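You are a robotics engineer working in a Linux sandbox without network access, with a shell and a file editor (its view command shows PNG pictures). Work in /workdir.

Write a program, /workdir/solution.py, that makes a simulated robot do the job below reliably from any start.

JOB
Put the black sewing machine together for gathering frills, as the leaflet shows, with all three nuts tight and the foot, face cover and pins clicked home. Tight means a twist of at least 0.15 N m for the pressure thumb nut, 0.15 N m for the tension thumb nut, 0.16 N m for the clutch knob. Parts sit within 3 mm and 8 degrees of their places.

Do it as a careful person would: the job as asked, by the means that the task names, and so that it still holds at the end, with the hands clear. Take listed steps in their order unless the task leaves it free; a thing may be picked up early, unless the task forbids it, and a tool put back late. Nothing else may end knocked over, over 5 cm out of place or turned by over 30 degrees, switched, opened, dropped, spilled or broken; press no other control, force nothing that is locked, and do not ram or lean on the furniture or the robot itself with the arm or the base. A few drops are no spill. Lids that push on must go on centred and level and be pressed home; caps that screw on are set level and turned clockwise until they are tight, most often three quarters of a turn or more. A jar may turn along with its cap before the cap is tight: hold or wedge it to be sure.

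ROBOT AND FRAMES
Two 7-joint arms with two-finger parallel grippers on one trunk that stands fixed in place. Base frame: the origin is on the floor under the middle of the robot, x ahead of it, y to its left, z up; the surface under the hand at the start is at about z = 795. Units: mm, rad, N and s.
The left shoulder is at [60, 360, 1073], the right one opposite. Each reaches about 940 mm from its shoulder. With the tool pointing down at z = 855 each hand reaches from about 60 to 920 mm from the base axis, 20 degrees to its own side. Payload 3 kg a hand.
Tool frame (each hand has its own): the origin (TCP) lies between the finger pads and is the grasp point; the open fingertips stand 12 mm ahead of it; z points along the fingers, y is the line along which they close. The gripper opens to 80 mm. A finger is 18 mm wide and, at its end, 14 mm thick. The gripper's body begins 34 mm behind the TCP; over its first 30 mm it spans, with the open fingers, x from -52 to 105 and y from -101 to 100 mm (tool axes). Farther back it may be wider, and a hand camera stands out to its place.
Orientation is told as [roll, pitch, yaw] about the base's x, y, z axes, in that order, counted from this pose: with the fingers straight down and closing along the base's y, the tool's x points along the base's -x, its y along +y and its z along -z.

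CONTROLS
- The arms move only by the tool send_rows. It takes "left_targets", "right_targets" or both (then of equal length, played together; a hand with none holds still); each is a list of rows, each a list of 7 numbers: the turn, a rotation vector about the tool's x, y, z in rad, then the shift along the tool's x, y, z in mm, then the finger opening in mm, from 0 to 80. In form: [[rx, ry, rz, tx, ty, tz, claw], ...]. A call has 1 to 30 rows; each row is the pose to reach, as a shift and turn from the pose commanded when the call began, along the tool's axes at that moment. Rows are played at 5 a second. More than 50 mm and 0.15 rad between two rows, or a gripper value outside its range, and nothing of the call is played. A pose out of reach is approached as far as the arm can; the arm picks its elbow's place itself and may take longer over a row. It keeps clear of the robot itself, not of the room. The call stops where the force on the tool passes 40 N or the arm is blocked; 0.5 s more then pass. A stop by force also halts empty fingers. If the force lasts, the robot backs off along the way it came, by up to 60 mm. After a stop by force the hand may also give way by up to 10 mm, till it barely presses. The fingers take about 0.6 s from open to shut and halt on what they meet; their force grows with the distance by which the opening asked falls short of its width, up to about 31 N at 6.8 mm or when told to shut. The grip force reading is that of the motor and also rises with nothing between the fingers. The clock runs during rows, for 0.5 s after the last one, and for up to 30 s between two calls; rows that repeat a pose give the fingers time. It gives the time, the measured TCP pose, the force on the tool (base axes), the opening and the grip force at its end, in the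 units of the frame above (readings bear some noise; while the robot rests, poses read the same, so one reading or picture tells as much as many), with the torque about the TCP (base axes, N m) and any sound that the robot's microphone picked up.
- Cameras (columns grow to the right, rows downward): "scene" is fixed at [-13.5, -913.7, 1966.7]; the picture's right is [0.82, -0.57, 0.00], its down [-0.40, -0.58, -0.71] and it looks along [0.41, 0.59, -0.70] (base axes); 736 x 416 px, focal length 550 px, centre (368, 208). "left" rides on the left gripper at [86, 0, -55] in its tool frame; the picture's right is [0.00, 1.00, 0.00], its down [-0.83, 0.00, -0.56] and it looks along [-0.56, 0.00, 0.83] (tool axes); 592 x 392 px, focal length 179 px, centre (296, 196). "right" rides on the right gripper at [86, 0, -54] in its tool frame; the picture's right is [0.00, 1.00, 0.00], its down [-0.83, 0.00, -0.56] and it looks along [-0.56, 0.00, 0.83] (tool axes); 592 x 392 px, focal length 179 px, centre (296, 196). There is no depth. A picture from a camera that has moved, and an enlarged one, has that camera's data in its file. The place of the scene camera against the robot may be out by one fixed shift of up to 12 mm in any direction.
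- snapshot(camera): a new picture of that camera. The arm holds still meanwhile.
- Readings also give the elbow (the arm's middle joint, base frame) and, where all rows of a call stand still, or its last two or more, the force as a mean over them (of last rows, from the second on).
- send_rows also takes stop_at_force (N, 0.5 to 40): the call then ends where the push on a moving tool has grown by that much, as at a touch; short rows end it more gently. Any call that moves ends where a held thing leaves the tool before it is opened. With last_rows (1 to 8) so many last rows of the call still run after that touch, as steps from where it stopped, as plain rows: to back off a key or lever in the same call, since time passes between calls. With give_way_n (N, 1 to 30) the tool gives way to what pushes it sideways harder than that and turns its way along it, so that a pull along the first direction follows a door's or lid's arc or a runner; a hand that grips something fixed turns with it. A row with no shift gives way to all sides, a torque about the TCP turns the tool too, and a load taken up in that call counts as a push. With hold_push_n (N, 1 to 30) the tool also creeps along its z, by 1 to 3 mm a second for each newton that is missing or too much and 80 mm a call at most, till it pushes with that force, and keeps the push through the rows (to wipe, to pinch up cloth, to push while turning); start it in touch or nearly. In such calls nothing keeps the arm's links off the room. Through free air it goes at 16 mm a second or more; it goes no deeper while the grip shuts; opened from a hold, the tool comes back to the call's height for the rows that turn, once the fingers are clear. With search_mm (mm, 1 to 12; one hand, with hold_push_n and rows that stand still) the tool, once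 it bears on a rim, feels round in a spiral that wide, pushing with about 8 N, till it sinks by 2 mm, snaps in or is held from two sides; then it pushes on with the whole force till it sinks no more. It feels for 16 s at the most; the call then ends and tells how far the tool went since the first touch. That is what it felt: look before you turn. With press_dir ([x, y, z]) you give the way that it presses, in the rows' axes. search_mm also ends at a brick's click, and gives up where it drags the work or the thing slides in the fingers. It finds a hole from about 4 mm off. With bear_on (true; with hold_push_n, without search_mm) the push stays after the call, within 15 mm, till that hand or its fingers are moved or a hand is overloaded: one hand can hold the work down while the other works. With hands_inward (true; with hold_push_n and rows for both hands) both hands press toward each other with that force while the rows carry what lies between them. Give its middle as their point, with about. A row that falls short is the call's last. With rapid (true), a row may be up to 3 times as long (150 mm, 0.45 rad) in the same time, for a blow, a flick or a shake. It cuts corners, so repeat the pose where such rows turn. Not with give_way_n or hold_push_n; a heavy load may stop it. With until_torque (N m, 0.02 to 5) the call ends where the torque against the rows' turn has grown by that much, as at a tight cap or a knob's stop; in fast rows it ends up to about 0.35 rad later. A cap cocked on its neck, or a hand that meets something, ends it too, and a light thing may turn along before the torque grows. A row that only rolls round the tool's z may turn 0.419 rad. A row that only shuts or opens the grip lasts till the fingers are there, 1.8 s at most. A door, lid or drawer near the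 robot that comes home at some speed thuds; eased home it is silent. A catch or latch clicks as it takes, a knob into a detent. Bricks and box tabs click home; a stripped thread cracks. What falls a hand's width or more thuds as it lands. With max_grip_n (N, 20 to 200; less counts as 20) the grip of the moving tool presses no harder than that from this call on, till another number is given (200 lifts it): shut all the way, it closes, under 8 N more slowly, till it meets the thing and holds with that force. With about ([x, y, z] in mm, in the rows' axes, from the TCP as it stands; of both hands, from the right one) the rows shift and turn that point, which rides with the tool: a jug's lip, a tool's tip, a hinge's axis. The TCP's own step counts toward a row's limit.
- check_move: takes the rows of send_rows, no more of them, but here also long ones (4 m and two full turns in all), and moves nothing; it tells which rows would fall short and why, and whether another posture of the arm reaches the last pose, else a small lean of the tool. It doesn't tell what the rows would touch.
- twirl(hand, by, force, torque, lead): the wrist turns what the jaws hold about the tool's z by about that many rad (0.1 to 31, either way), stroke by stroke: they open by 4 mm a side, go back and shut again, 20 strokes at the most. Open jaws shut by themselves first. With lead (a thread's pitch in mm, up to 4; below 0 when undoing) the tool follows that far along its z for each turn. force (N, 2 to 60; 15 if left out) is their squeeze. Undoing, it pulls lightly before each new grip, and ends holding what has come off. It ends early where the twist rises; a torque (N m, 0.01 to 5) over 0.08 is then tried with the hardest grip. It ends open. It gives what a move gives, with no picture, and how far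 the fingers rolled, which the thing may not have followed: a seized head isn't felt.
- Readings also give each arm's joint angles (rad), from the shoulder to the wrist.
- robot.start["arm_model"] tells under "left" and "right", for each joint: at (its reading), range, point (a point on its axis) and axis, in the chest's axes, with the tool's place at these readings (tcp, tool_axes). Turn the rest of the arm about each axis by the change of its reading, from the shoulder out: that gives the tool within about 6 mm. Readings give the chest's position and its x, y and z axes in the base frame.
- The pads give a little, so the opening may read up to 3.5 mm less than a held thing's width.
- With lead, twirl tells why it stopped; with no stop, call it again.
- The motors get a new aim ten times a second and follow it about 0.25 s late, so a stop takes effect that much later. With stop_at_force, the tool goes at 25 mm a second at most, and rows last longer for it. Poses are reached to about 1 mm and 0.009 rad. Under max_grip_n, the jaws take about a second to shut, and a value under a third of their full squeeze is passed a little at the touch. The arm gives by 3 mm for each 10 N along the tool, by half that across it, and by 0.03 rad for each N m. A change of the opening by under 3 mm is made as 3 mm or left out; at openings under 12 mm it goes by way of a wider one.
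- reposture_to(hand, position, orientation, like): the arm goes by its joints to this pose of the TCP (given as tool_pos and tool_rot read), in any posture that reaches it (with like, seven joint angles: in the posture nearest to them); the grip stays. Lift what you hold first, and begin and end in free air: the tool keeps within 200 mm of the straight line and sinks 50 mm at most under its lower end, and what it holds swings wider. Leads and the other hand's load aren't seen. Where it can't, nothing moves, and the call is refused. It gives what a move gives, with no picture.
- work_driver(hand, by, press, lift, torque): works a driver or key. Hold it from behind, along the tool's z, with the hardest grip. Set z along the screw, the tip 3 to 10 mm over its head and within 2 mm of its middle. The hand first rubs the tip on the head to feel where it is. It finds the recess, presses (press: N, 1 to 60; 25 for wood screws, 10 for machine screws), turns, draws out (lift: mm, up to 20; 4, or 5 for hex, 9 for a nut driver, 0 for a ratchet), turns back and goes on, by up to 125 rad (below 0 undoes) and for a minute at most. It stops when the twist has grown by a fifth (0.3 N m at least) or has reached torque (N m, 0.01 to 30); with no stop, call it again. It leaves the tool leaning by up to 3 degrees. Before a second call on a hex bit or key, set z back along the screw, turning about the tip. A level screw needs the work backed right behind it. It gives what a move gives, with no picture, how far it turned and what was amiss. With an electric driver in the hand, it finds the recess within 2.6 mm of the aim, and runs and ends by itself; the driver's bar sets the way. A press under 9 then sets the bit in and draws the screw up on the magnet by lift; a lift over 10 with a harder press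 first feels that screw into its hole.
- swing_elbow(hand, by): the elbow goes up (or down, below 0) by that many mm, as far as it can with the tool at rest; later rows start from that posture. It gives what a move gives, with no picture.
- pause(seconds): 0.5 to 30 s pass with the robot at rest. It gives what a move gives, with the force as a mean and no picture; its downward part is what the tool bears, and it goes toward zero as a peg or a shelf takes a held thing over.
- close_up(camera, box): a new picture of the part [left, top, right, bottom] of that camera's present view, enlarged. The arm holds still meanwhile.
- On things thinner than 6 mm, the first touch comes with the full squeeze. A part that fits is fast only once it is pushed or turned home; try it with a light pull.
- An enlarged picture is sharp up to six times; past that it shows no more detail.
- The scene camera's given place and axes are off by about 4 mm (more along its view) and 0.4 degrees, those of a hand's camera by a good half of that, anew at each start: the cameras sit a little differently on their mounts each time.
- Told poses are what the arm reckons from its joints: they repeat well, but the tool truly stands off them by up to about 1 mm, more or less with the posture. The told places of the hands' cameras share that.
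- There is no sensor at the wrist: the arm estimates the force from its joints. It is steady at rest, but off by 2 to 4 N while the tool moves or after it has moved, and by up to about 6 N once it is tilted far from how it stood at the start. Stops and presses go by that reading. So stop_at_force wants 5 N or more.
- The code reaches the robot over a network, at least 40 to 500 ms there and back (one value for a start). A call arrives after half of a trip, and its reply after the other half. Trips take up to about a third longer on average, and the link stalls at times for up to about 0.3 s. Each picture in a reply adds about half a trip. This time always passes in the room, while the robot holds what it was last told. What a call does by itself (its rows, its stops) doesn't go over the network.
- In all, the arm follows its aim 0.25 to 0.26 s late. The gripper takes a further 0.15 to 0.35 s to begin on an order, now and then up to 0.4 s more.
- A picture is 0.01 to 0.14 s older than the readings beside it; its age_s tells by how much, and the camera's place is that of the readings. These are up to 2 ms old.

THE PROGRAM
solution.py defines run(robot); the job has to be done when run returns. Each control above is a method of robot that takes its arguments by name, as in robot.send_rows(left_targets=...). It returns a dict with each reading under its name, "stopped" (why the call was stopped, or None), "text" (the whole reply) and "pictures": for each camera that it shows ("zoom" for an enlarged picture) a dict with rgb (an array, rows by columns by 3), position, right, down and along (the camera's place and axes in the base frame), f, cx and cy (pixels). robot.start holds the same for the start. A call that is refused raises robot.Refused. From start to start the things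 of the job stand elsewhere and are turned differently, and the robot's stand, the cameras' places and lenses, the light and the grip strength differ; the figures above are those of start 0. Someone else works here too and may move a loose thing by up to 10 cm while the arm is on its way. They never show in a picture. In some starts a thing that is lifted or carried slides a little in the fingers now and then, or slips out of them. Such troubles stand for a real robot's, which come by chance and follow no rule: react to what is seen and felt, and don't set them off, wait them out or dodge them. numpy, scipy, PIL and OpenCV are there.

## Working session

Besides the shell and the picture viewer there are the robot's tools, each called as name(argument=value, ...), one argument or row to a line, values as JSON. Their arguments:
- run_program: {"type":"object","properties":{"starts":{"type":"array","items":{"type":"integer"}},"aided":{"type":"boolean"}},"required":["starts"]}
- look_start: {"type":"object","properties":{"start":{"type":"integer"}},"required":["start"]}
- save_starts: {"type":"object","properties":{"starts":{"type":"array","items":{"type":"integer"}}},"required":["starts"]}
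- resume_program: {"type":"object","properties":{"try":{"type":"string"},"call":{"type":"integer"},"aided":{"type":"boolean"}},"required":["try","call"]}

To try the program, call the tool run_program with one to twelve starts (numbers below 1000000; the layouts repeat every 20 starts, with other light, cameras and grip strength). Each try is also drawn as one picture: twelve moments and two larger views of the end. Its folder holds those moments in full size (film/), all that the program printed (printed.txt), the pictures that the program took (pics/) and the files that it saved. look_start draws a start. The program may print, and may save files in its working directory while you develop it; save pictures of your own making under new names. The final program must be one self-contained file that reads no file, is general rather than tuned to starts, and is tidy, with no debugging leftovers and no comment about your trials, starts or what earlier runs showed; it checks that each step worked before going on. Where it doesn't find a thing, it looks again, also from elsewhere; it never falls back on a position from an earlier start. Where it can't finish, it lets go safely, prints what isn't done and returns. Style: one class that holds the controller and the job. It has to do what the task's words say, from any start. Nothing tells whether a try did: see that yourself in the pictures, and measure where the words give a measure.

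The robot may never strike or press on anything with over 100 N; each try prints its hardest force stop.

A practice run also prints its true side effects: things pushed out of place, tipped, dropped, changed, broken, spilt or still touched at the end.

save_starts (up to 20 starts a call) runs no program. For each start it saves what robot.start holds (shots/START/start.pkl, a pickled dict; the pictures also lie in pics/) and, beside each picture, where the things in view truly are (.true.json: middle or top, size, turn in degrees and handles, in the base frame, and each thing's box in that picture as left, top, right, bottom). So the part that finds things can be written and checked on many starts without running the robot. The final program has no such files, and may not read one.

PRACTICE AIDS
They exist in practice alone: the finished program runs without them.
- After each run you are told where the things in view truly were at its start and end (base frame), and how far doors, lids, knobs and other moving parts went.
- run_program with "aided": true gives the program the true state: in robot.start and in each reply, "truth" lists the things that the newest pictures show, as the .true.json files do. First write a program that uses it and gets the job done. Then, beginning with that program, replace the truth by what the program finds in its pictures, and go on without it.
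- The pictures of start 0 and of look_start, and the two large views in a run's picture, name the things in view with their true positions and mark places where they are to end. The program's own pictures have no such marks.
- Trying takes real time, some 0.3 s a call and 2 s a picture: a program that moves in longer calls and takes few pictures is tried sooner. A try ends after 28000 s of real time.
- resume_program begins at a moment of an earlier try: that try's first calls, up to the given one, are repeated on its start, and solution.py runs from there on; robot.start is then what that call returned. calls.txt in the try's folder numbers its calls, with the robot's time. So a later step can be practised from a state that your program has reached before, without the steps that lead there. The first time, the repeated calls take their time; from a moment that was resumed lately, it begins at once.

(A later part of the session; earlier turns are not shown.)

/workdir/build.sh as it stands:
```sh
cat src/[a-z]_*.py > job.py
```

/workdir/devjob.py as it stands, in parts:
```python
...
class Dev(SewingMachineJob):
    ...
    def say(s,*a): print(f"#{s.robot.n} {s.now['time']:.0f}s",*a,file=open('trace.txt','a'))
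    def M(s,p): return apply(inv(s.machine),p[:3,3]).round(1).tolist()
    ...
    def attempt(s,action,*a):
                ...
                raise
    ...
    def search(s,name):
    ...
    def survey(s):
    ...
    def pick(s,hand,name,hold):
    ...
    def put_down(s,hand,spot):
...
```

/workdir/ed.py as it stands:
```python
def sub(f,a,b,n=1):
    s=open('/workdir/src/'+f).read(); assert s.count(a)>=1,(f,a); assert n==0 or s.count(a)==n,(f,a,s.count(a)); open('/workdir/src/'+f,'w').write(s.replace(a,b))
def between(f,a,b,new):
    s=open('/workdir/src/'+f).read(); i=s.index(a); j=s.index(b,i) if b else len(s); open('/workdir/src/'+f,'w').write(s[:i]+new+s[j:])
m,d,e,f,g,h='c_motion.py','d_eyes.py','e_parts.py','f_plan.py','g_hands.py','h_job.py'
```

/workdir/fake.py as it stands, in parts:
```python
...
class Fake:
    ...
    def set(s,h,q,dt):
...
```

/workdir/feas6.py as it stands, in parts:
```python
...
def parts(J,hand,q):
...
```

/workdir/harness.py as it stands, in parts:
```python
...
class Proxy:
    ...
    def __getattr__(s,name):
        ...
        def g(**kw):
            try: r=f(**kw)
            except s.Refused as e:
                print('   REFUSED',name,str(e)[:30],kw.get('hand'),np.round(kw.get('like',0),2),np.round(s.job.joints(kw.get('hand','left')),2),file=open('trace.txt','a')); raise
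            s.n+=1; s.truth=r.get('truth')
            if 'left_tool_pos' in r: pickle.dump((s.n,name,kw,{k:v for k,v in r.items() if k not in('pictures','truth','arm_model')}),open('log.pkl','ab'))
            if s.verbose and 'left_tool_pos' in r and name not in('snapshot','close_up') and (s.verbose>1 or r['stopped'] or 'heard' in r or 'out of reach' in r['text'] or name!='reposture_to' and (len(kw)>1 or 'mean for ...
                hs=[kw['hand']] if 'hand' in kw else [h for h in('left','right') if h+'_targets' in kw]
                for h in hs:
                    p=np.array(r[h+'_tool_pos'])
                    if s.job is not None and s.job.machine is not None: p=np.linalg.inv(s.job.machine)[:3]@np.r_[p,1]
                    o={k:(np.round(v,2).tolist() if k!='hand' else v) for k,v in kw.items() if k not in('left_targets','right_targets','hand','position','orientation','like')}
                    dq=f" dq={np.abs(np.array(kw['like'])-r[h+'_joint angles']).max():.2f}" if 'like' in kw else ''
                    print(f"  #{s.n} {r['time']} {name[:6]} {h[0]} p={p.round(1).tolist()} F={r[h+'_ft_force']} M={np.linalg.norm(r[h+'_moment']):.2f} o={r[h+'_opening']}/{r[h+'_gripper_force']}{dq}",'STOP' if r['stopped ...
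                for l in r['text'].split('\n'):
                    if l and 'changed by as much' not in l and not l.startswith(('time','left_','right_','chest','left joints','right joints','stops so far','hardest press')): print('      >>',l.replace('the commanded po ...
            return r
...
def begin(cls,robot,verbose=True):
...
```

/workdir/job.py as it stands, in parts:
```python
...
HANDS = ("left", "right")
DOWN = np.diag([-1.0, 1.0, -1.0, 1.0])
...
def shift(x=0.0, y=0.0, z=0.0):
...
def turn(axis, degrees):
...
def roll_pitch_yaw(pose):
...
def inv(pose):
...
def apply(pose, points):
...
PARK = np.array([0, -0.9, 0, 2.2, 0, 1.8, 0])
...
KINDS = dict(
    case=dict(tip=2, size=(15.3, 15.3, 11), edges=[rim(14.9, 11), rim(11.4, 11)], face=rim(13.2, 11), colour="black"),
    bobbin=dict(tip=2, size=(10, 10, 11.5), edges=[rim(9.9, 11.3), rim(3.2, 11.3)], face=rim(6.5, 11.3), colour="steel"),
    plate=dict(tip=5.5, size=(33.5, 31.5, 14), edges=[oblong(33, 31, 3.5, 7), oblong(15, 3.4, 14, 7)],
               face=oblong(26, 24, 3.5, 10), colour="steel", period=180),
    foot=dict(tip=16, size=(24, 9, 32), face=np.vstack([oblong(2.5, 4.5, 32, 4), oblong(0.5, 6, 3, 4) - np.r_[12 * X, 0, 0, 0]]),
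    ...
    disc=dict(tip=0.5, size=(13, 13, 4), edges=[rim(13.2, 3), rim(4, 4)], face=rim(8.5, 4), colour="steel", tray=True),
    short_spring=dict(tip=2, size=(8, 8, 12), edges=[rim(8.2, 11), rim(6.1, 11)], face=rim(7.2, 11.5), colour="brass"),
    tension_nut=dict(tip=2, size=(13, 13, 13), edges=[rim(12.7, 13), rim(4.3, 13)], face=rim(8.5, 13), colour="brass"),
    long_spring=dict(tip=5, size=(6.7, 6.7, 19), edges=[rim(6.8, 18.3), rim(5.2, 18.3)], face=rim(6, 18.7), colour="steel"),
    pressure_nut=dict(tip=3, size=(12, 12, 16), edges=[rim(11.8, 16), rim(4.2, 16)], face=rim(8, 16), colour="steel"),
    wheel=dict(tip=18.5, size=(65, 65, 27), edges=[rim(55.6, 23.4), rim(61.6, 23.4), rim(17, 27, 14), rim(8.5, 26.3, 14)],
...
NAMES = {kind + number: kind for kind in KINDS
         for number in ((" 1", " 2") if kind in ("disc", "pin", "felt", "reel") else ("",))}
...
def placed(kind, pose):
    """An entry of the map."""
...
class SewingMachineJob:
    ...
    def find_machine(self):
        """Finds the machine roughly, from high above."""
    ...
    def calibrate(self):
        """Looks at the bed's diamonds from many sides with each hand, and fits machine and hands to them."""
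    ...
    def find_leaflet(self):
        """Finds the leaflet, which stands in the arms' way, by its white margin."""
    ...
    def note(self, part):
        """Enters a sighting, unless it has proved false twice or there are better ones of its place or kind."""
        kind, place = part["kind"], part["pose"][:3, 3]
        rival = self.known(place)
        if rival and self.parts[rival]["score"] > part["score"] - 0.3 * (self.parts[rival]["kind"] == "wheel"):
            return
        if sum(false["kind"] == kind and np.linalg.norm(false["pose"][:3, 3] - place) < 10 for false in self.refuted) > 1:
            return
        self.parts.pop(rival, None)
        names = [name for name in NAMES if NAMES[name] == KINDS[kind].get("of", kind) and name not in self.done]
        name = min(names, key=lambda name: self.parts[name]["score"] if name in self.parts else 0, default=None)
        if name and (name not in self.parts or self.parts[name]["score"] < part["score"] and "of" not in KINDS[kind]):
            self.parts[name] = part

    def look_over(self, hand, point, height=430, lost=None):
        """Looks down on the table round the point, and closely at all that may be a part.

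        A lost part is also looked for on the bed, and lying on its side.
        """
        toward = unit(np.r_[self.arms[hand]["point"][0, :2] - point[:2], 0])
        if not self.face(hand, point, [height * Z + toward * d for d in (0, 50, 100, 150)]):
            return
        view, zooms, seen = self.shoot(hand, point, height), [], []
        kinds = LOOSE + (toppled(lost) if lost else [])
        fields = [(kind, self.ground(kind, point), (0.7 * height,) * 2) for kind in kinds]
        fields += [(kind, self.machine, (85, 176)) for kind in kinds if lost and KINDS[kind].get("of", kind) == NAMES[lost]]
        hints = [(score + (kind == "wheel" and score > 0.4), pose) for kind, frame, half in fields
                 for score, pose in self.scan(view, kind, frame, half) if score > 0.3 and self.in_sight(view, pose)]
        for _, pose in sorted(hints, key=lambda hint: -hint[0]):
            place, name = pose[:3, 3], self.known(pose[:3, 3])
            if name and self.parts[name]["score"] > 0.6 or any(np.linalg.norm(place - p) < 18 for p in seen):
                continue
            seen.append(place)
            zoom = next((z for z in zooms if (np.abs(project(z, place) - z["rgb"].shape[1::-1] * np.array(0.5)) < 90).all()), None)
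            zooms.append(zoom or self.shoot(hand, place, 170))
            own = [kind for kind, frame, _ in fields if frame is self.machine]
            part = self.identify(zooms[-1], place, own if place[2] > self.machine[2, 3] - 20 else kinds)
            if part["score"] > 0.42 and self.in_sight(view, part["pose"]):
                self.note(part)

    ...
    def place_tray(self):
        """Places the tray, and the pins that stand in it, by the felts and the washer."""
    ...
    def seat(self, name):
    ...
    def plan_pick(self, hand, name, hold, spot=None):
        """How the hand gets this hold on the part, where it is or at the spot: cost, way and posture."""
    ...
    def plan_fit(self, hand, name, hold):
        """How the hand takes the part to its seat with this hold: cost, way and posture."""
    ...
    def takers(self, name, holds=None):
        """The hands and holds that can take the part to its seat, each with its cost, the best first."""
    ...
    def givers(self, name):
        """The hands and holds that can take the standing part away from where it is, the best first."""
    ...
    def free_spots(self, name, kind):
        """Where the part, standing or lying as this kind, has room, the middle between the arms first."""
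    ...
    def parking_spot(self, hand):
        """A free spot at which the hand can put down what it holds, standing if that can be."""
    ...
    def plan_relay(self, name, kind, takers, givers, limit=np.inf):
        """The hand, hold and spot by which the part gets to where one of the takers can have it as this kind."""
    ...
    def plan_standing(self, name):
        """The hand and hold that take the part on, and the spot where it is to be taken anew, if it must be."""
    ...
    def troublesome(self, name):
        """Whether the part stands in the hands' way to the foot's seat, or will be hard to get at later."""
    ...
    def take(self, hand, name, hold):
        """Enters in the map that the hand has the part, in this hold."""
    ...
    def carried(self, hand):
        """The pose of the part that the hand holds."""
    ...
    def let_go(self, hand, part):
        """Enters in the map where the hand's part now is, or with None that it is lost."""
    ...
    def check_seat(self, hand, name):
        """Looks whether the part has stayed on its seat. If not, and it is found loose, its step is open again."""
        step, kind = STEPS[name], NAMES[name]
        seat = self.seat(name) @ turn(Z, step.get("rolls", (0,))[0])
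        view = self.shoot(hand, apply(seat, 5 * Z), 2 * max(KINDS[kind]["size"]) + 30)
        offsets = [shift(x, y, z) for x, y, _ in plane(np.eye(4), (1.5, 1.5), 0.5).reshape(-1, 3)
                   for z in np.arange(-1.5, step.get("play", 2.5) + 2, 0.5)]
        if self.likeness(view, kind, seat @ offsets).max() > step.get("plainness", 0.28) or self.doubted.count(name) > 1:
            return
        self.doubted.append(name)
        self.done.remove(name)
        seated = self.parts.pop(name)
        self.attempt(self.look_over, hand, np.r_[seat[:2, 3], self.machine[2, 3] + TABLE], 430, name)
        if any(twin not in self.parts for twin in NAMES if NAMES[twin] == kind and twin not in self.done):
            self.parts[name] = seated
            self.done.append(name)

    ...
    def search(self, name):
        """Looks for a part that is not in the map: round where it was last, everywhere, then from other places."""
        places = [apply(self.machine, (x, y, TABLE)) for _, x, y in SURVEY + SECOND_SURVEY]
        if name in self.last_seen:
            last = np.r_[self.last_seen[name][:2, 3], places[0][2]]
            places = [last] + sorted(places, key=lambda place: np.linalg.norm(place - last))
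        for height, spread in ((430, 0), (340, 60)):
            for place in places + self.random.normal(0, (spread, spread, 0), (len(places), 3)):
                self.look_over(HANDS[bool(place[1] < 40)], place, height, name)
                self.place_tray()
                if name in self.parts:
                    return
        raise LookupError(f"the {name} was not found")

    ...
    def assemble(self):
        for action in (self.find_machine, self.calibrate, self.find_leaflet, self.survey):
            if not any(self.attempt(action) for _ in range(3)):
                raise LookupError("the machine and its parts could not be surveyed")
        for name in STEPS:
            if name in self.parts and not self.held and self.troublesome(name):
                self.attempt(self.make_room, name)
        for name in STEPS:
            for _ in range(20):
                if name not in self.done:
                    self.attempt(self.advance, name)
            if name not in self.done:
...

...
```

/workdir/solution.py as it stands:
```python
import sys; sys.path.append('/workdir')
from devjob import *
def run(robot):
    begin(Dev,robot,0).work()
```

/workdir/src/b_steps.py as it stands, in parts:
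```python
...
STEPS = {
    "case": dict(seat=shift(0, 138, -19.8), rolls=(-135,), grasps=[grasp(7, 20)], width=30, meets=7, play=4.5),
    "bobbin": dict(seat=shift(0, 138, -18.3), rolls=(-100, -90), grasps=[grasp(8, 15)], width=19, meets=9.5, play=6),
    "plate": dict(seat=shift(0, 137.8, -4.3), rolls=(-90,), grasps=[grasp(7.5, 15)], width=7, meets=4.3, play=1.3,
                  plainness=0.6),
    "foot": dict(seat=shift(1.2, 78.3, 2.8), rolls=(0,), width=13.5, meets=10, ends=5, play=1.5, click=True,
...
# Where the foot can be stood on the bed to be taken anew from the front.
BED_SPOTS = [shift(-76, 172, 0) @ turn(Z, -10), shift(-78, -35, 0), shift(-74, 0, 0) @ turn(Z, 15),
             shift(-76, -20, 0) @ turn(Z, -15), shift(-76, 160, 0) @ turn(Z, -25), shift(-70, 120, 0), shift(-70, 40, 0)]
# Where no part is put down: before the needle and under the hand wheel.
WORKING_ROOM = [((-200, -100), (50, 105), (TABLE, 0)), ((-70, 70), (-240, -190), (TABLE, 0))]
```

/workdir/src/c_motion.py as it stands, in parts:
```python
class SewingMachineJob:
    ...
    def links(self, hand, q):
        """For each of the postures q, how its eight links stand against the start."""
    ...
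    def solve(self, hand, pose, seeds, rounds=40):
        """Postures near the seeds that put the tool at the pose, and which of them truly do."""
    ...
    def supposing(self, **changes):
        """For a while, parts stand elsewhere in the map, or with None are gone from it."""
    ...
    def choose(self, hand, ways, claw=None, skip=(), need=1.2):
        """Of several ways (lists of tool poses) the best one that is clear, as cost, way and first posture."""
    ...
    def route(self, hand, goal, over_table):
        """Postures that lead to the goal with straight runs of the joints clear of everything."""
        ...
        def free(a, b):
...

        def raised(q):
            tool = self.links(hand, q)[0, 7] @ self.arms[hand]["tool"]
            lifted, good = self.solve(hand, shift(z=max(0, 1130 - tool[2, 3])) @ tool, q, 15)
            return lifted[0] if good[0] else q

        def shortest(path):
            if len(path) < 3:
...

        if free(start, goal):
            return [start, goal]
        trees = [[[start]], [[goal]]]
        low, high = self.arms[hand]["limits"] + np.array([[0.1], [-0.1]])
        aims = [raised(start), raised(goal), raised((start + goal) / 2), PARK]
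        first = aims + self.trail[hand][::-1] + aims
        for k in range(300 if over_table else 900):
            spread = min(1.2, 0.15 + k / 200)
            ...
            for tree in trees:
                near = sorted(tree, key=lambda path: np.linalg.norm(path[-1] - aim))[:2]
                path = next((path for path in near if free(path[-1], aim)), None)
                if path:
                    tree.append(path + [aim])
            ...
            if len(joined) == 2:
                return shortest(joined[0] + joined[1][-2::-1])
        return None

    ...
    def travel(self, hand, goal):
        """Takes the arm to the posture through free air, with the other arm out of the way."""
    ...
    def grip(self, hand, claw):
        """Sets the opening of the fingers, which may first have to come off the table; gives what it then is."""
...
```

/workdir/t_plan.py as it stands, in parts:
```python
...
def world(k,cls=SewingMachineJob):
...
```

```bash
cd /workdir; cp -r src src_023; python3 - <<'EOF'
from ed import *
sub(m,'''        if free(start, goal):
            return [start, goal]
''','''        def tightened(path):
            for k in [*range(1, len(path) - 1)] * 3:
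                a, b, c = path[k - 1:k + 2]
                pulled = (b + share * (toward - b) for share in (0.6, 0.3) for toward in ((a + c) / 2, a, c))
                path[k] = next((q for q in pulled if free(a, q) and free(q, c)), b)
            return shortest(path)

        if free(start, goal):
            return [start, goal]
''')
sub(m,'''                return shortest(joined[0] + joined[1][-2::-1])
''','''                path = shortest(joined[0] + joined[1][-2::-1])
                return tightened(path) if hand in self.held else path
''')
sub(m,'''        def raised(q):
            tool = self.links(hand, q)[0, 7] @ self.arms[hand]["tool"]
            lifted, good = self.solve(hand, shift(z=max(0, 1130 - tool[2, 3])) @ tool, q, 15)
            return lifted[0] if good[0] else q
''','''        def drawn(q, back, height):
            tool = self.links(hand, q)[0, 7] @ self.arms[hand]["tool"] @ shift(z=-back)
            moved, good = self.solve(hand, shift(z=max(0, height - tool[2, 3])) @ tool, q, 15)
            return moved[0] if good[0] else q
''')
sub(m,'''        aims = [raised(start), raised(goal), raised((start + goal) / 2), PARK]
        first = aims + self.trail[hand][::-1] + aims
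''','''        aims = [drawn(q, 0, 1130) for q in (start, goal, (start + goal) / 2)] + [PARK]
        near = [drawn(q, back, 0) for back in (50, 120) for q in (goal, start, (start + goal) / 2)] * (hand in self.held)
        first = near + aims + self.trail[hand][::-1] + aims
''')
sub(m,'''                near = sorted(tree, key=lambda path: np.linalg.norm(path[-1] - aim))[:2]
                path = next((path for path in near if free(path[-1], aim)), None)
''','''                closest = sorted(tree, key=lambda path: np.linalg.norm(path[-1] - aim))[:2]
                path = next((path for path in closest if free(path[-1], aim)), None)
''')
between('b_steps.py',"BED_SPOTS = [","# Where no part",'''BED_SPOTS = [shift(-76, y, 0) @ turn(Z, yaw) for y, yaw in ((172, -10), (160, -25), (165, 10), (150, 25), (140, 0))]
''')
between(h,"        for height, spread in ((430, 0)","        raise LookupError(f\"the {name} was not",'''        for height, slant, spread in ((430, 0, 0), (300, 150, 60)):
            for k, place in enumerate(places + self.random.normal(0, (spread, spread, 0), (len(places), 3))):
                self.look_over(HANDS[bool(place[1] < 40)], place, height, slant, name)
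                self.place_tray()
                if name in self.parts and self.parts[name]["score"] > 0.68 - 0.04 * k:
                    return
''')
sub(h,'''"""Looks for a part that is not in the map: round where it was last, everywhere, then from other places."""''','''"""Looks for a part that is not in the map: round where it was last, everywhere, then from other places.

        A faint sighting counts only after some more looks have shown nothing better.
        """''')
sub(e,"def look_over(self, hand, point, height=430, lost=None):","def look_over(self, hand, point, height=430, slant=0, lost=None):")
sub(e,"[height * Z + toward * d for d in (0, 50, 100, 150)]","[height * Z + toward * (slant + d) for d in (0, 50, 100, 150, -slant)]")
sub(g,"TABLE], 430, name)","TABLE], 430, 0, name)")
sub(e,'''        if name and (name not in self.parts or self.parts[name]["score"] < part["score"] and "of" not in KINDS[kind]):
            self.parts[name] = part
''','''        former = self.parts.get(name, dict(kind=kind, score=0))
        if name and former["score"] < part["score"] and ("of" in KINDS[former["kind"]] or "of" not in KINDS[kind]):
            self.parts[name] = part
''')
sub(h,"            for _ in range(20):","            for _ in range(30):")
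EOF
sh build.sh; cat > t_foot.py <<'EOF'
from t_plan import *
for k in map(int,sys.argv[1:]):
    J=world(k); t=time.time(); F=J.robot
    for n in STEPS:
        if n in J.parts and J.troublesome(n) and n not in('reel 1','reel 2'):
            with J.supposing(**{m:None for m in J.parts}): tk=J.takers(n)
            r=J.plan_relay(n,NAMES[n],tk,J.givers(n))
            if r: J.parts[n]=r[2]
        if n=='foot' and 0: break
    for n in('case','bobbin','plate'): J.done.append(n); J.parts[n]=placed(n,J.seat(n))
    p=J.plan_standing('foot')
    if not p: print(k,'NO PLAN'); continue
    h,hold,spot=p; o=f"{k} {J.machine[:2,3].round()} {h[0]} {J.plan_pick(h,'foot',hold)[0]:.0f}"
    if spot:
        o+=f" put {J.plan_pick(h,'foot',hold,spot)[0]:.0f} {apply(inv(J.machine),spot['pose'][:3,3]).round()} yaw {np.degrees(roll_pitch_yaw(spot['pose'])[2]):.0f}"
        J.parts['foot']=spot; h,hold,sp2=J.plan_standing('foot')
    c,way,q=J.plan_pick(h,'foot',hold); o+=f" > {h[0]} {c:.0f}{'!!' if sp2 else ''}"
    J.now=F.set(h,q,0); J.claw[h]=0; J.now[h+'_opening']=13; J.take(h,'foot',hold); c,way,q2=J.plan_fit(h,'foot',hold); t=time.time()
    path=J.route(h,q2,True) or J.route(h,q2,False)
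    if path is None: print(o,'no route'); continue
    Q=np.vstack([np.linspace(a,b,20) for a,b in zip(path,path[1:])]); P=(inv(J.machine)@J.links(h,Q)[:,7]@J.arms[h]['tool'])[:,:3,3]
    print(o,f"fit {c:.0f} dq {np.abs(q2-q).max():.1f} nodes {len(path)} len {np.linalg.norm(np.diff(P,axis=0),axis=1).sum():.0f} zmax {P[:,2].max():.0f} xmin {P[:,0].min():.0f} {time.time()-t:.1f}s",flush=True)
EOF
(timeout 570 python3 t_foot.py 0 1 2 3 4 5 6 7 8 9 > o1.txt 2>&1 & timeout 570 python3 t_foot.py 10 11 12 13 14 15 16 17 18 19 > o2.txt 2>&1; wait); cat o1.txt o2.txt
```

```text
0 [540.  70.] r 2 put 4 [-76. 165.   0.] yaw 10 > l 3 fit 4 dq 0.5 nodes 3 len 101 zmax 67 xmin -132 0.2s
1 NO PLAN
2 [540. 172.] r 1 put 1 [-76. 172.   0.] yaw -10 > r 4 fit 5 dq 0.6 nodes 2 len 127 zmax 70 xmin -132 0.0s
3 [640. -77.] l 1 put 1 [-76. 172.   0.] yaw -10 > l 4 fit 4 dq 1.0 nodes 4 len 208 zmax 67 xmin -151 0.4s
4 [640. -30.] l 1 put 1 [-76. 172.   0.] yaw -10 > l 3 fit 4 dq 1.1 nodes 3 len 161 zmax 67 xmin -140 0.2s
5 [590. -80.] l 4 > l 4 fit 4 dq 0.6 nodes 3 len 159 zmax 47 xmin -225 0.2s
6 [540.  20.] r 1 put 1 [-76. 172.   0.] yaw -10 > l 5 fit 4 dq 1.3 nodes 3 len 125 zmax 67 xmin -132 0.2s
7 [ 540. -128.] r 1 put 1 [-76. 172.   0.] yaw -10 > l 2 fit 6 dq 0.7 nodes 2 len 118 zmax 67 xmin -132 0.0s
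8 [489. 421.] l 2 put 1 [-76. 172.   0.] yaw -10 > l 2 fit 5 dq 0.7 nodes 2 len 120 zmax 67 xmin -132 0.0s
9 [440. -29.] r 2 put 3 [-76. 140.   0.] yaw 0 > l 5 fit 4 dq 1.6 nodes 3 len 118 zmax 67 xmin -143 0.3s
10 [440.  69.] r 2 put 4 [-76. 165.   0.] yaw 10 > l 17 fit 7 dq 4.9 nodes 4 len 491 zmax 126 xmin -205 0.9s
11 [540. 271.] r 1 put 1 [-175. -160.  -60.] yaw 0 > r 7 fit 5 dq 5.5 nodes 4 len 305 zmax 53 xmin -232 1.1s
12 [441. -29.] r 2 put 3 [-76. 140.   0.] yaw 0 > l 5 fit 4 dq 1.5 nodes 3 len 337 zmax 146 xmin -133 0.5s
Traceback (most recent call last):
  File "/workdir/t_foot.py", line 16, in <module>
    J.parts['foot']=spot; h,hold,sp2=J.plan_standing('foot')
                          ^^^^^^^^^^
TypeError: cannot unpack non-iterable numpy.bool object
```

```bash
cd /workdir; python3 - <<'EOF'
from ed import *
between('b_steps.py',"BED_SPOTS = [","# Where no part",'''BED_SPOTS = [shift(-76, y, 0) @ turn(Z, yaw) for y, yaw in ((172, -10), (160, -25), (165, 10), (140, 0), (120, 0), (40, 0),
                                                           (20, -15), (0, 15), (-20, -15), (-35, 0))]
''')
EOF
sh build.sh; sed -i "s/J.parts\['foot'\]=spot; h,hold,sp2=J.plan_standing('foot')/J.parts['foot']=spot; p=J.plan_standing('foot')\n        if not p: print(o,'NO 2nd'); continue\n        h,hold,sp2=p/; s/h,hold,spot=p; o=/h,hold,spot=p; sp2=None; o=/" t_foot.py
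(timeout 570 python3 t_foot.py 1 10 11 12 13 1 10 > o1.txt 2>&1 & timeout 570 python3 t_foot.py 14 15 16 17 18 19 13 9 > o2.txt 2>&1; wait); cat o1.txt o2.txt
```

```text
1 [490. 121.] r 2 put 3 [-76.  40.   0.] yaw 0 > l 5 fit 5 dq 1.3 nodes 2 len 224 zmax 137 xmin -133 0.0s
10 [440.  69.] r 3 put 2 [-76.   0.   0.] yaw 15 > l 5 fit 6 dq 1.2 nodes 2 len 261 zmax 143 xmin -131 0.0s
11 [540. 271.] r 1 put 3 [-76. 120.   0.] yaw 0 > r 4 fit 4 dq 0.4 nodes 2 len 70 zmax 67 xmin -133 0.0s
12 [441. -29.] r 2 put 3 [-76. 120.   0.] yaw 0 > l 4 fit 4 dq 1.5 nodes 3 len 157 zmax 116 xmin -133 0.5s
13 [490. 121.] r 1 put 3 [-76.  40.   0.] yaw 0 > l 5 fit 5 dq 1.6 nodes 2 len 206 zmax 133 xmin -133 0.0s
1 [490. 121.] r 2 put 3 [-76.  40.   0.] yaw 0 > l 5 fit 5 dq 1.3 nodes 2 len 224 zmax 137 xmin -133 0.0s
10 [440.  69.] r 3 put 2 [-76.   0.   0.] yaw 15 > l 5 fit 6 dq 1.2 nodes 2 len 261 zmax 143 xmin -131 0.0s
14 [489.  21.] r 1 put 4 [-76. 165.   0.] yaw 10 > l 6 fit 4 dq 1.1 nodes 3 len 104 zmax 67 xmin -132 0.2s
15 [443.  69.] r 2 put 3 [-76.  40.   0.] yaw 0 > l 5 fit 6 dq 0.3 nodes 2 len 68 zmax 67 xmin -133 0.0s
16 [639.  71.] l 1 put 0 [-76. 172.   0.] yaw -10 > r 2 fit 6 dq 2.7 nodes 4 len 762 zmax 300 xmin -132 1.1s
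17 [591. 217.] r 3 > r 3 fit 4 dq 5.1 nodes 3 len 207 zmax 61 xmin -249 0.5s
18 [640. -30.] l 1 put 1 [-76. 172.   0.] yaw -10 > l 3 fit 4 dq 1.3 nodes 3 len 164 zmax 67 xmin -141 0.2s
19 [639.  72.] l 2 > l 2 fit 4 dq 0.9 nodes 3 len 208 zmax 59 xmin -251 0.2s
13 [490. 121.] r 1 put 3 [-76.  40.   0.] yaw 0 > l 5 fit 5 dq 1.6 nodes 2 len 206 zmax 133 xmin -133 0.0s
9 [440. -29.] r 2 put 3 [-76. 120.   0.] yaw 0 > l 4 fit 4 dq 1.6 nodes 3 len 105 zmax 67 xmin -140 0.3s
```

```bash
cd /workdir; cat > drop.py <<'EOF'
import sys; sys.path.append('/workdir')
from devjob import *
class Drop(Dev):
    def fit(s,hand):
        name=s.held[hand][0]
        if name[:3]=='pin': super().fit(hand)
        s.ok=True
        if hand in s.held: s.put_down(hand,s.parking_spot(hand))
    def look_again(s,hand,name,hold):
        if name=='reel 1' and 'felt 2' in s.done: s.done.remove('felt 2')
        return super().look_again(hand,name,hold)
def run(robot):
    J=begin(Drop,robot,0); rng=np.random.default_rng(int(robot.start['right_tool_pos'][0]*10+robot.start['left_tool_pos'][1]*100))
    J.find_machine(); J.calibrate(); J.find_leaflet(); J.survey(); t0=time.time()
    names=list(rng.permutation(['pin 1','foot','long_spring','reel 1','pressure_nut','bobbin','short_spring','tension_nut','pin 2','foot']))
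    for name in map(str,names):
        if time.time()-t0>2000: break
        J.doing=name
        def drop(name):
            if J.held: h=next(iter(J.held)); J.put_down(h,J.parking_spot(h))
            if name not in J.parts: J.search(name)
            cost,hand,hold=J.givers(name)[0]; J.pick(hand,name,hold)
            S=J.free_spots(name,'case'); best=(np.inf,)
            for spot in [S[k]['pose'] for k in rng.permutation(len(S))[:6]]:
                h=rng.uniform(50,120); t=rng.uniform(45,85)
                ways=[[shift(*spot[:3,3])@shift(z=h)@turn(Z,a)@turn(Y,t)@DOWN] for a in range(0,360,45)]
                best=J.choose(hand,ways,need=12)
                if best[0]<6: break
            if best[0]==np.inf or not J.travel(hand,best[2]): raise RuntimeError('no drop pose')
            P=J.carried(hand); J.let_go(hand,None); J.grip(hand,60); J.robot.pause(seconds=2)
            J.say('== dropped',name,J.M(P),round(t))
        try:
            if name in J.parts and J.parts[name]['kind']!=NAMES[name]: continue
            if not any(J.attempt(drop,name) for _ in range(2)): continue
            J.ok=False
            for _ in range(12):
                if not J.ok or J.held: J.attempt(J.advance,name)
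            J.say('== RESULT',name,J.ok)
        except LookupError as e:
            J.say('== RESULT',name,'LOST'); J.done.append(name)
    for h in HANDS: J.attempt(J.clear_hand,h)
EOF
cp drop.py solution.py
```

```text
(no output)
```

run_program(
  starts=[200,202,204,207,212,217],
  aided=true,
)

```text
start 200: the program ran to its end; ended at 1855 s after 1131 calls; force stops 0; side effects: none; picture: runs/024_start200/film.png
truly, at the start (base frame, mm): bobbin case middle [321.0, 368.0, 745.0], turned 137.0 degrees; wound bobbin middle [806.0, 244.0, 746.0], turned -155.0 degrees; bobbin cover plate middle [397.0, 456.0, 747.0], turned 64.0 degrees; tension disc middle [572.0, 472.0, 758.0], turned -58.0 degrees; tension disc middle [601.0, 426.0, 758.0], turned -58.0 degrees; short spring middle [575.0, -246.0, 746.0], turned 179.0 degrees; spoked hand wheel middle [459.0, -256.0, 754.0], turned -177.0 degrees; clutch washer middle [630.0, 379.0, 758.0], turned -58.0 degrees; spool felt middle [623.0, 504.0, 758.0], turned -58.0 degrees; cotton reel middle [633.0, -201.0, 761.0], turned -52.0 degrees; spool felt middle [652.0, 458.0, 758.0], turned -58.0 degrees; cotton reel middle [783.0, -57.0, 761.0], turned 154.0 degrees; gathering foot middle [352.0, 225.0, 756.0], turned -128.0 degrees; face cover middle [443.0, 362.0, 751.0], turned -9.0 degrees; pressure thumb nut middle [564.0, -192.0, 748.0], turned 31.0 degrees; tension thumb nut middle [340.0, -87.0, 746.0], turned -176.0 degrees
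truly, at the end (base frame, mm): bobbin case middle [321.0, 368.0, 745.0], turned 137.0 degrees; wound bobbin middle [340.0, 10.0, 746.0], turned 126.0 degrees; bobbin cover plate middle [397.0, 456.0, 747.0], turned 64.0 degrees; long spring middle [425.0, 60.0, 747.0], turned -92.0 degrees; tension disc middle [571.0, 472.0, 758.0], turned -58.0 degrees; tension disc middle [600.0, 426.0, 758.0], turned -58.0 degrees; short spring middle [575.0, -246.0, 746.0], turned 179.0 degrees; spoked hand wheel middle [459.0, -256.0, 754.0], turned -177.0 degrees; clutch washer middle [629.0, 379.0, 758.0], turned -58.0 degrees; spool felt middle [622.0, 504.0, 758.0], turned -58.0 degrees; cotton reel middle [341.0, 262.0, 761.0], turned -167.0 degrees; spool felt middle [651.0, 457.0, 758.0], turned -58.0 degrees; cotton reel middle [783.0, -57.0, 761.0], turned 154.0 degrees; gathering foot middle [456.0, 235.0, 816.0], turned -82.0 degrees; face cover middle [443.0, 362.0, 751.0], turned -9.0 degrees; pressure thumb nut middle [391.0, -40.0, 748.0], turned 61.0 degrees
pin 2 - no arm can take it to its seat
pin 2 - no arm can take it to its seat
pin 2 - no arm can take it to its seat
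pin 2 - no arm can take it to its seat
pin 2 - no arm can take it to its seat
pin 2 - no arm can take it to its seat
long_spring - no arm can take it to its seat
long_spring - it has been moved
long_spring - it is not quite where it seemed to be
long_spring - it has been moved
long_spring - it has been moved
long_spring - it has been moved
long_spring - it is not quite where it seemed to be
long_spring - it is not quite where it seemed to be
long_spring - it has been moved
long_spring - it has been moved
pin 1 - no arm can take it to its seat
pin 1 - no arm can take it to its seat
pin 1 - it is not quite where it seemed to be

start 202: the program ran to its end; ended at 1799 s after 1171 calls; force stops 0; side effects: none; picture: runs/024_start202/film.png
truly, at the start (base frame, mm): bobbin case middle [389.0, 562.0, 745.0], turned 135.0 degrees; wound bobbin middle [449.0, 673.0, 746.0], turned -177.0 degrees; bobbin cover plate middle [367.0, 436.0, 747.0], turned -67.0 degrees; long spring middle [492.0, -101.0, 749.0], turned 47.0 degrees; tension disc middle [625.0, 559.0, 758.0], turned -57.0 degrees; tension disc middle [655.0, 513.0, 758.0], turned -57.0 degrees; short spring middle [437.0, -98.0, 746.0], turned -66.0 degrees; spoked hand wheel middle [580.0, -342.0, 754.0], turned 145.0 degrees; clutch washer middle [685.0, 467.0, 758.0], turned -57.0 degrees; spool felt middle [675.0, 592.0, 758.0], turned -57.0 degrees; cotton reel middle [345.0, 24.0, 761.0], turned 85.0 degrees; spool felt middle [705.0, 545.0, 758.0], turned -57.0 degrees; cotton reel middle [663.0, -85.0, 761.0], turned 96.0 degrees; gathering foot middle [363.0, 367.0, 756.0], turned -86.0 degrees; face cover middle [473.0, 497.0, 751.0], turned -77.0 degrees; pressure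 thumb nut middle [299.0, 311.0, 748.0], turned 10.0 degrees
truly, at the end (base frame, mm): bobbin case middle [389.0, 562.0, 745.0], turned 135.0 degrees; wound bobbin middle [340.0, 136.0, 746.0], turned 154.0 degrees; bobbin cover plate middle [367.0, 436.0, 747.0], turned -67.0 degrees; long spring middle [648.0, -143.0, 747.0], turned 80.0 degrees; tension disc middle [625.0, 559.0, 758.0], turned -57.0 degrees; tension disc middle [655.0, 513.0, 758.0], turned -57.0 degrees; short spring middle [340.0, -243.0, 748.0], turned 0.0 degrees; spoked hand wheel middle [580.0, -342.0, 754.0], turned 145.0 degrees; clutch washer middle [685.0, 467.0, 758.0], turned -57.0 degrees; spool felt middle [675.0, 592.0, 758.0], turned -57.0 degrees; cotton reel middle [340.0, 10.0, 761.0], turned -73.0 degrees; spool felt middle [705.0, 545.0, 758.0], turned -57.0 degrees; cotton reel middle [663.0, -85.0, 761.0], turned 96.0 degrees; gathering foot middle [363.0, 333.0, 748.0], turned 95.0 degrees; face cover middle [473.0, 497.0, 751.0], turned -77.0 degrees; pressure thumb nut middle [364.0, -89.0, 748.0], turned -29.0 degrees
foot - it slipped out of the fingers
short_spring - it is not quite where it seemed to be
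short_spring - it has been moved
short_spring - the fingers did not get it
short_spring - it is not where it was
short_spring - it has been moved
short_spring - it has been moved
short_spring - the fingers did not get it
short_spring - it has been moved
bobbin - it slipped out of the fingers
pin 1 - no arm can take it to its seat
pin 1 - no arm can take it to its seat
pin 1 - no arm can take it to its seat
pin 1 - no arm can take it to its seat
pin 1 - no arm can take it to its seat
pin 1 - no arm can take it to its seat
long_spring - no arm can take it to its seat
long_spring - no arm can take it to its seat
long_spring - no arm can take it to its seat
long_spring - no arm can take it to its seat
long_spring - no arm can take it to its seat
long_spring - it has been moved
pin 2 - no arm can take it to its seat
pin 2 - no arm can take it to its seat
pin 2 - it has been moved
pin 2 - no arm can take it to its seat
pin 2 - no arm can take it to its seat
pin 2 - no arm can take it to its seat

start 204: the program ran to its end; ended at 1654 s after 1204 calls; force stops 0; side effects: none; picture: runs/024_start204/film.png
truly, at the start (base frame, mm): bobbin case middle [456.0, 176.0, 745.0], turned 128.0 degrees; wound bobbin middle [492.0, 123.0, 746.0], turned -124.0 degrees; bobbin cover plate middle [580.0, 282.0, 747.0], turned -131.0 degrees; long spring middle [424.0, -119.0, 749.0], turned -85.0 degrees; tension disc middle [789.0, 368.0, 758.0], turned -118.0 degrees; tension disc middle [763.0, 319.0, 758.0], turned -118.0 degrees; short spring middle [518.0, 29.0, 746.0], turned -16.0 degrees; spoked hand wheel middle [641.0, -429.0, 754.0], turned 168.0 degrees; clutch washer middle [737.0, 271.0, 758.0], turned -118.0 degrees; spool felt middle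 [842.0, 339.0, 758.0], turned -118.0 degrees; cotton reel middle [567.0, -567.0, 761.0], turned -180.0 degrees; spool felt middle [816.0, 291.0, 758.0], turned -118.0 degrees; cotton reel middle [689.0, -279.0, 761.0], turned 117.0 degrees; gathering foot middle [456.0, 37.0, 756.0], turned -111.0 degrees; face cover middle [577.0, 388.0, 751.0], turned 18.0 degrees; pressure thumb nut middle [791.0, 88.0, 748.0], turned 100.0 degrees
truly, at the end (base frame, mm): 
long_spring - no arm can take it to its seat
long_spring - it is not where it was
long_spring - it has been moved
long_spring - it is not where it was
long_spring - it has been moved
long_spring - it has been moved
long_spring - it has been moved
bobbin - something stands where it was to be put
pin 2 - no arm can take it to its seat
pin 2 - no arm can take it to its seat
pin 2 - no arm can take it to its seat
pin 2 - the fingers did not get it
pin 2 - no arm can take it to its seat
pin 2 - no arm can take it to its seat

start 207: the program ran to its end; ended at 1710 s after 979 calls; force stops 0; side effects: none; picture: runs/024_start207/film.png
truly, at the start (base frame, mm): bobbin case middle [463.0, 203.0, 745.0], turned 49.0 degrees; wound bobbin middle [743.0, 189.0, 746.0], turned 135.0 degrees; bobbin cover plate middle [364.0, 153.0, 747.0], turned -109.0 degrees; long spring middle [381.0, -128.0, 749.0], turned 36.0 degrees; tension disc middle [570.0, 257.0, 758.0], turned -98.0 degrees; tension disc middle [562.0, 203.0, 758.0], turned -98.0 degrees; short spring middle [323.0, 20.0, 746.0], turned 164.0 degrees; spoked hand wheel middle [406.0, -522.0, 754.0], turned -173.0 degrees; clutch washer middle [554.0, 149.0, 758.0], turned -98.0 degrees; spool felt middle [629.0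, 249.0, 758.0], turned -98.0 degrees; cotton reel middle [592.0, -392.0, 761.0], turned 32.0 degrees; spool felt middle [621.0, 195.0, 758.0], turned -98.0 degrees; cotton reel middle [769.0, -203.0, 761.0], turned 30.0 degrees; gathering foot middle [369.0, 72.0, 756.0], turned -76.0 degrees; face cover middle [473.0, 382.0, 751.0], turned -80.0 degrees; pressure thumb nut middle [395.0, -74.0, 748.0], turned -31.0 degrees
truly, at the end (base frame, mm): 
foot - it has been moved
foot - it has been moved
foot - it is not quite where it seemed to be
foot - no arm can take it to its seat
foot - it has been moved
foot - it has been moved
foot - it has been moved
foot - the fingers did not get it
foot - it has been moved
long_spring - no arm can take it to its seat
long_spring - it has been moved
long_spring - it is not where it was
long_spring - it has been moved
long_spring - no arm can take it to its seat
long_spring - it has been moved
long_spring - it has been moved
long_spring - the fingers did not get it
reel 1 - it is not where it was
reel 1 - it is not where it was
reel 1 - it is not where it was
reel 1 - it is not where it was
reel 1 - it has been moved
reel 1 - it is not where it was

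start 212: the program ran to its end; ended at 2106 s after 1104 calls; force stops 0; side effects: none; picture: runs/024_start212/film.png
truly, at the start (base frame, mm): bobbin case middle [363.0, 361.0, 745.0], turned -100.0 degrees; wound bobbin middle [459.0, 365.0, 746.0], turned -156.0 degrees; bobbin cover plate middle [247.0, 242.0, 747.0], turned -84.0 degrees; long spring middle [595.0, -68.0, 749.0], turned -14.0 degrees; tension disc middle [554.0, 251.0, 758.0], turned -68.0 degrees; tension disc middle [575.0, 200.0, 758.0], turned -68.0 degrees; short spring middle [461.0, -277.0, 746.0], turned 126.0 degrees; spoked hand wheel middle [278.0, -383.0, 754.0], turned 57.0 degrees; clutch washer middle [595.0, 148.0, 758.0], turned -68.0 degrees; spool felt middle [610.0, 273.0, 758.0], turned -68.0 degrees; cotton reel middle [403.0, -256.0, 761.0], turned -91.0 degrees; spool felt middle [630.0, 222.0, 758.0], turned -68.0 degrees; cotton reel middle [430.0, -463.0, 761.0], turned 115.0 degrees; gathering foot middle [250.0, 42.0, 756.0], turned -112.0 degrees; face cover middle [362.0, 224.0, 751.0], turned 9.0 degrees; pressure thumb nut middle [414.0, -304.0, 748.0], turned -114.0 degrees
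truly, at the end (base frame, mm): 
pressure_nut - it slipped out of the fingers
pin 1 - no arm can take it to its seat
pin 1 - no arm can take it to its seat
pin 1 - no arm can take it to its seat
pin 1 - no arm can take it to its seat
pin 1 - no arm can take it to its seat
pin 1 - no arm can take it to its seat
short_spring - the fingers did not get it
short_spring - the fingers did not get it
short_spring - it is not where it was
short_spring - it has been moved
short_spring - it has been moved
short_spring - it has been moved
short_spring - it is not where it was
bobbin - it is not where it was
tension_nut - the right hand met something
tension_nut - the right hand fell short
foot - it is not where it was
foot - it slipped out of the fingers
foot - it is not where it was

start 217: the program ran to its end; ended at 2261 s after 1315 calls; force stops 1, the hardest at 40 N; side effects: none; picture: runs/024_start217/film.png
truly, at the start (base frame, mm): bobbin case middle [547.0, 465.0, 745.0], turned -142.0 degrees; wound bobbin middle [352.0, 375.0, 746.0], turned -99.0 degrees; bobbin cover plate middle [400.0, 534.0, 747.0], turned 95.0 degrees; long spring middle [459.0, 266.0, 749.0], turned -47.0 degrees; tension disc middle [710.0, 498.0, 758.0], turned -70.0 degrees; tension disc middle [729.0, 446.0, 758.0], turned -70.0 degrees; short spring middle [390.0, 356.0, 746.0], turned -116.0 degrees; spoked hand wheel middle [454.0, -192.0, 754.0], turned 129.0 degrees; clutch washer middle [748.0, 394.0, 758.0], turned -70.0 degrees; spool felt middle [767.0, 518.0, 758.0], turned -70.0 degrees; cotton reel middle [634.0, -214.0, 761.0], turned -172.0 degrees; spool felt middle [785.0, 466.0, 758.0], turned -70.0 degrees; cotton reel middle [709.0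, -78.0, 761.0], turned 134.0 degrees; gathering foot middle [384.0, 232.0, 756.0], turned -60.0 degrees; face cover middle [518.0, 632.0, 751.0], turned 42.0 degrees; pressure thumb nut middle [436.0, 217.0, 748.0], turned -143.0 degrees
truly, at the end (base frame, mm): bobbin case middle [547.0, 465.0, 745.0], turned -142.0 degrees; wound bobbin middle [352.0, 375.0, 746.0], turned -99.0 degrees; bobbin cover plate middle [400.0, 534.0, 747.0], turned 95.0 degrees; long spring middle [390.0, 185.0, 749.0], turned -58.0 degrees; tension disc middle [710.0, 498.0, 758.0], turned -70.0 degrees; tension disc middle [729.0, 446.0, 758.0], turned -70.0 degrees; short spring middle [616.0, -114.0, 746.0], turned -119.0 degrees; spoked hand wheel middle [454.0, -192.0, 754.0], turned 129.0 degrees; clutch washer middle [748.0, 394.0, 758.0], turned -70.0 degrees; spool felt middle [767.0, 518.0, 758.0], turned -70.0 degrees; cotton reel middle [366.0, -56.0, 755.0], turned -88.0 degrees; spool felt middle [786.0, 466.0, 758.0], turned -70.0 degrees; cotton reel middle [709.0, -78.0, 761.0], turned 134.0 degrees; gathering foot middle [506.0, 385.0, 816.0], turned -80.0 degrees; face cover middle [518.0, 632.0, 751.0], turned 42.0 degrees; pressure thumb nut middle [415.0, -14.0, 748.0], turned 9.0 degrees
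pin 1 - it is not quite where it seemed to be
pin 1 - it does not go in
pin 1 - it is not quite where it seemed to be
pin 1 - it has been moved
pin 1 - it has been moved
reel 1 - it is not where it was
reel 1 - it is not where it was
reel 1 - it is not where it was
reel 1 - it has been moved
reel 1 - it is not where it was
reel 1 - it is not where it was
pin 2 - no arm can take it to its seat
pin 2 - no arm can take it to its seat
pin 2 - no arm can take it to its seat
pin 2 - it has been moved
pin 2 - the fingers did not get it
pin 2 - the fingers did not get it
```

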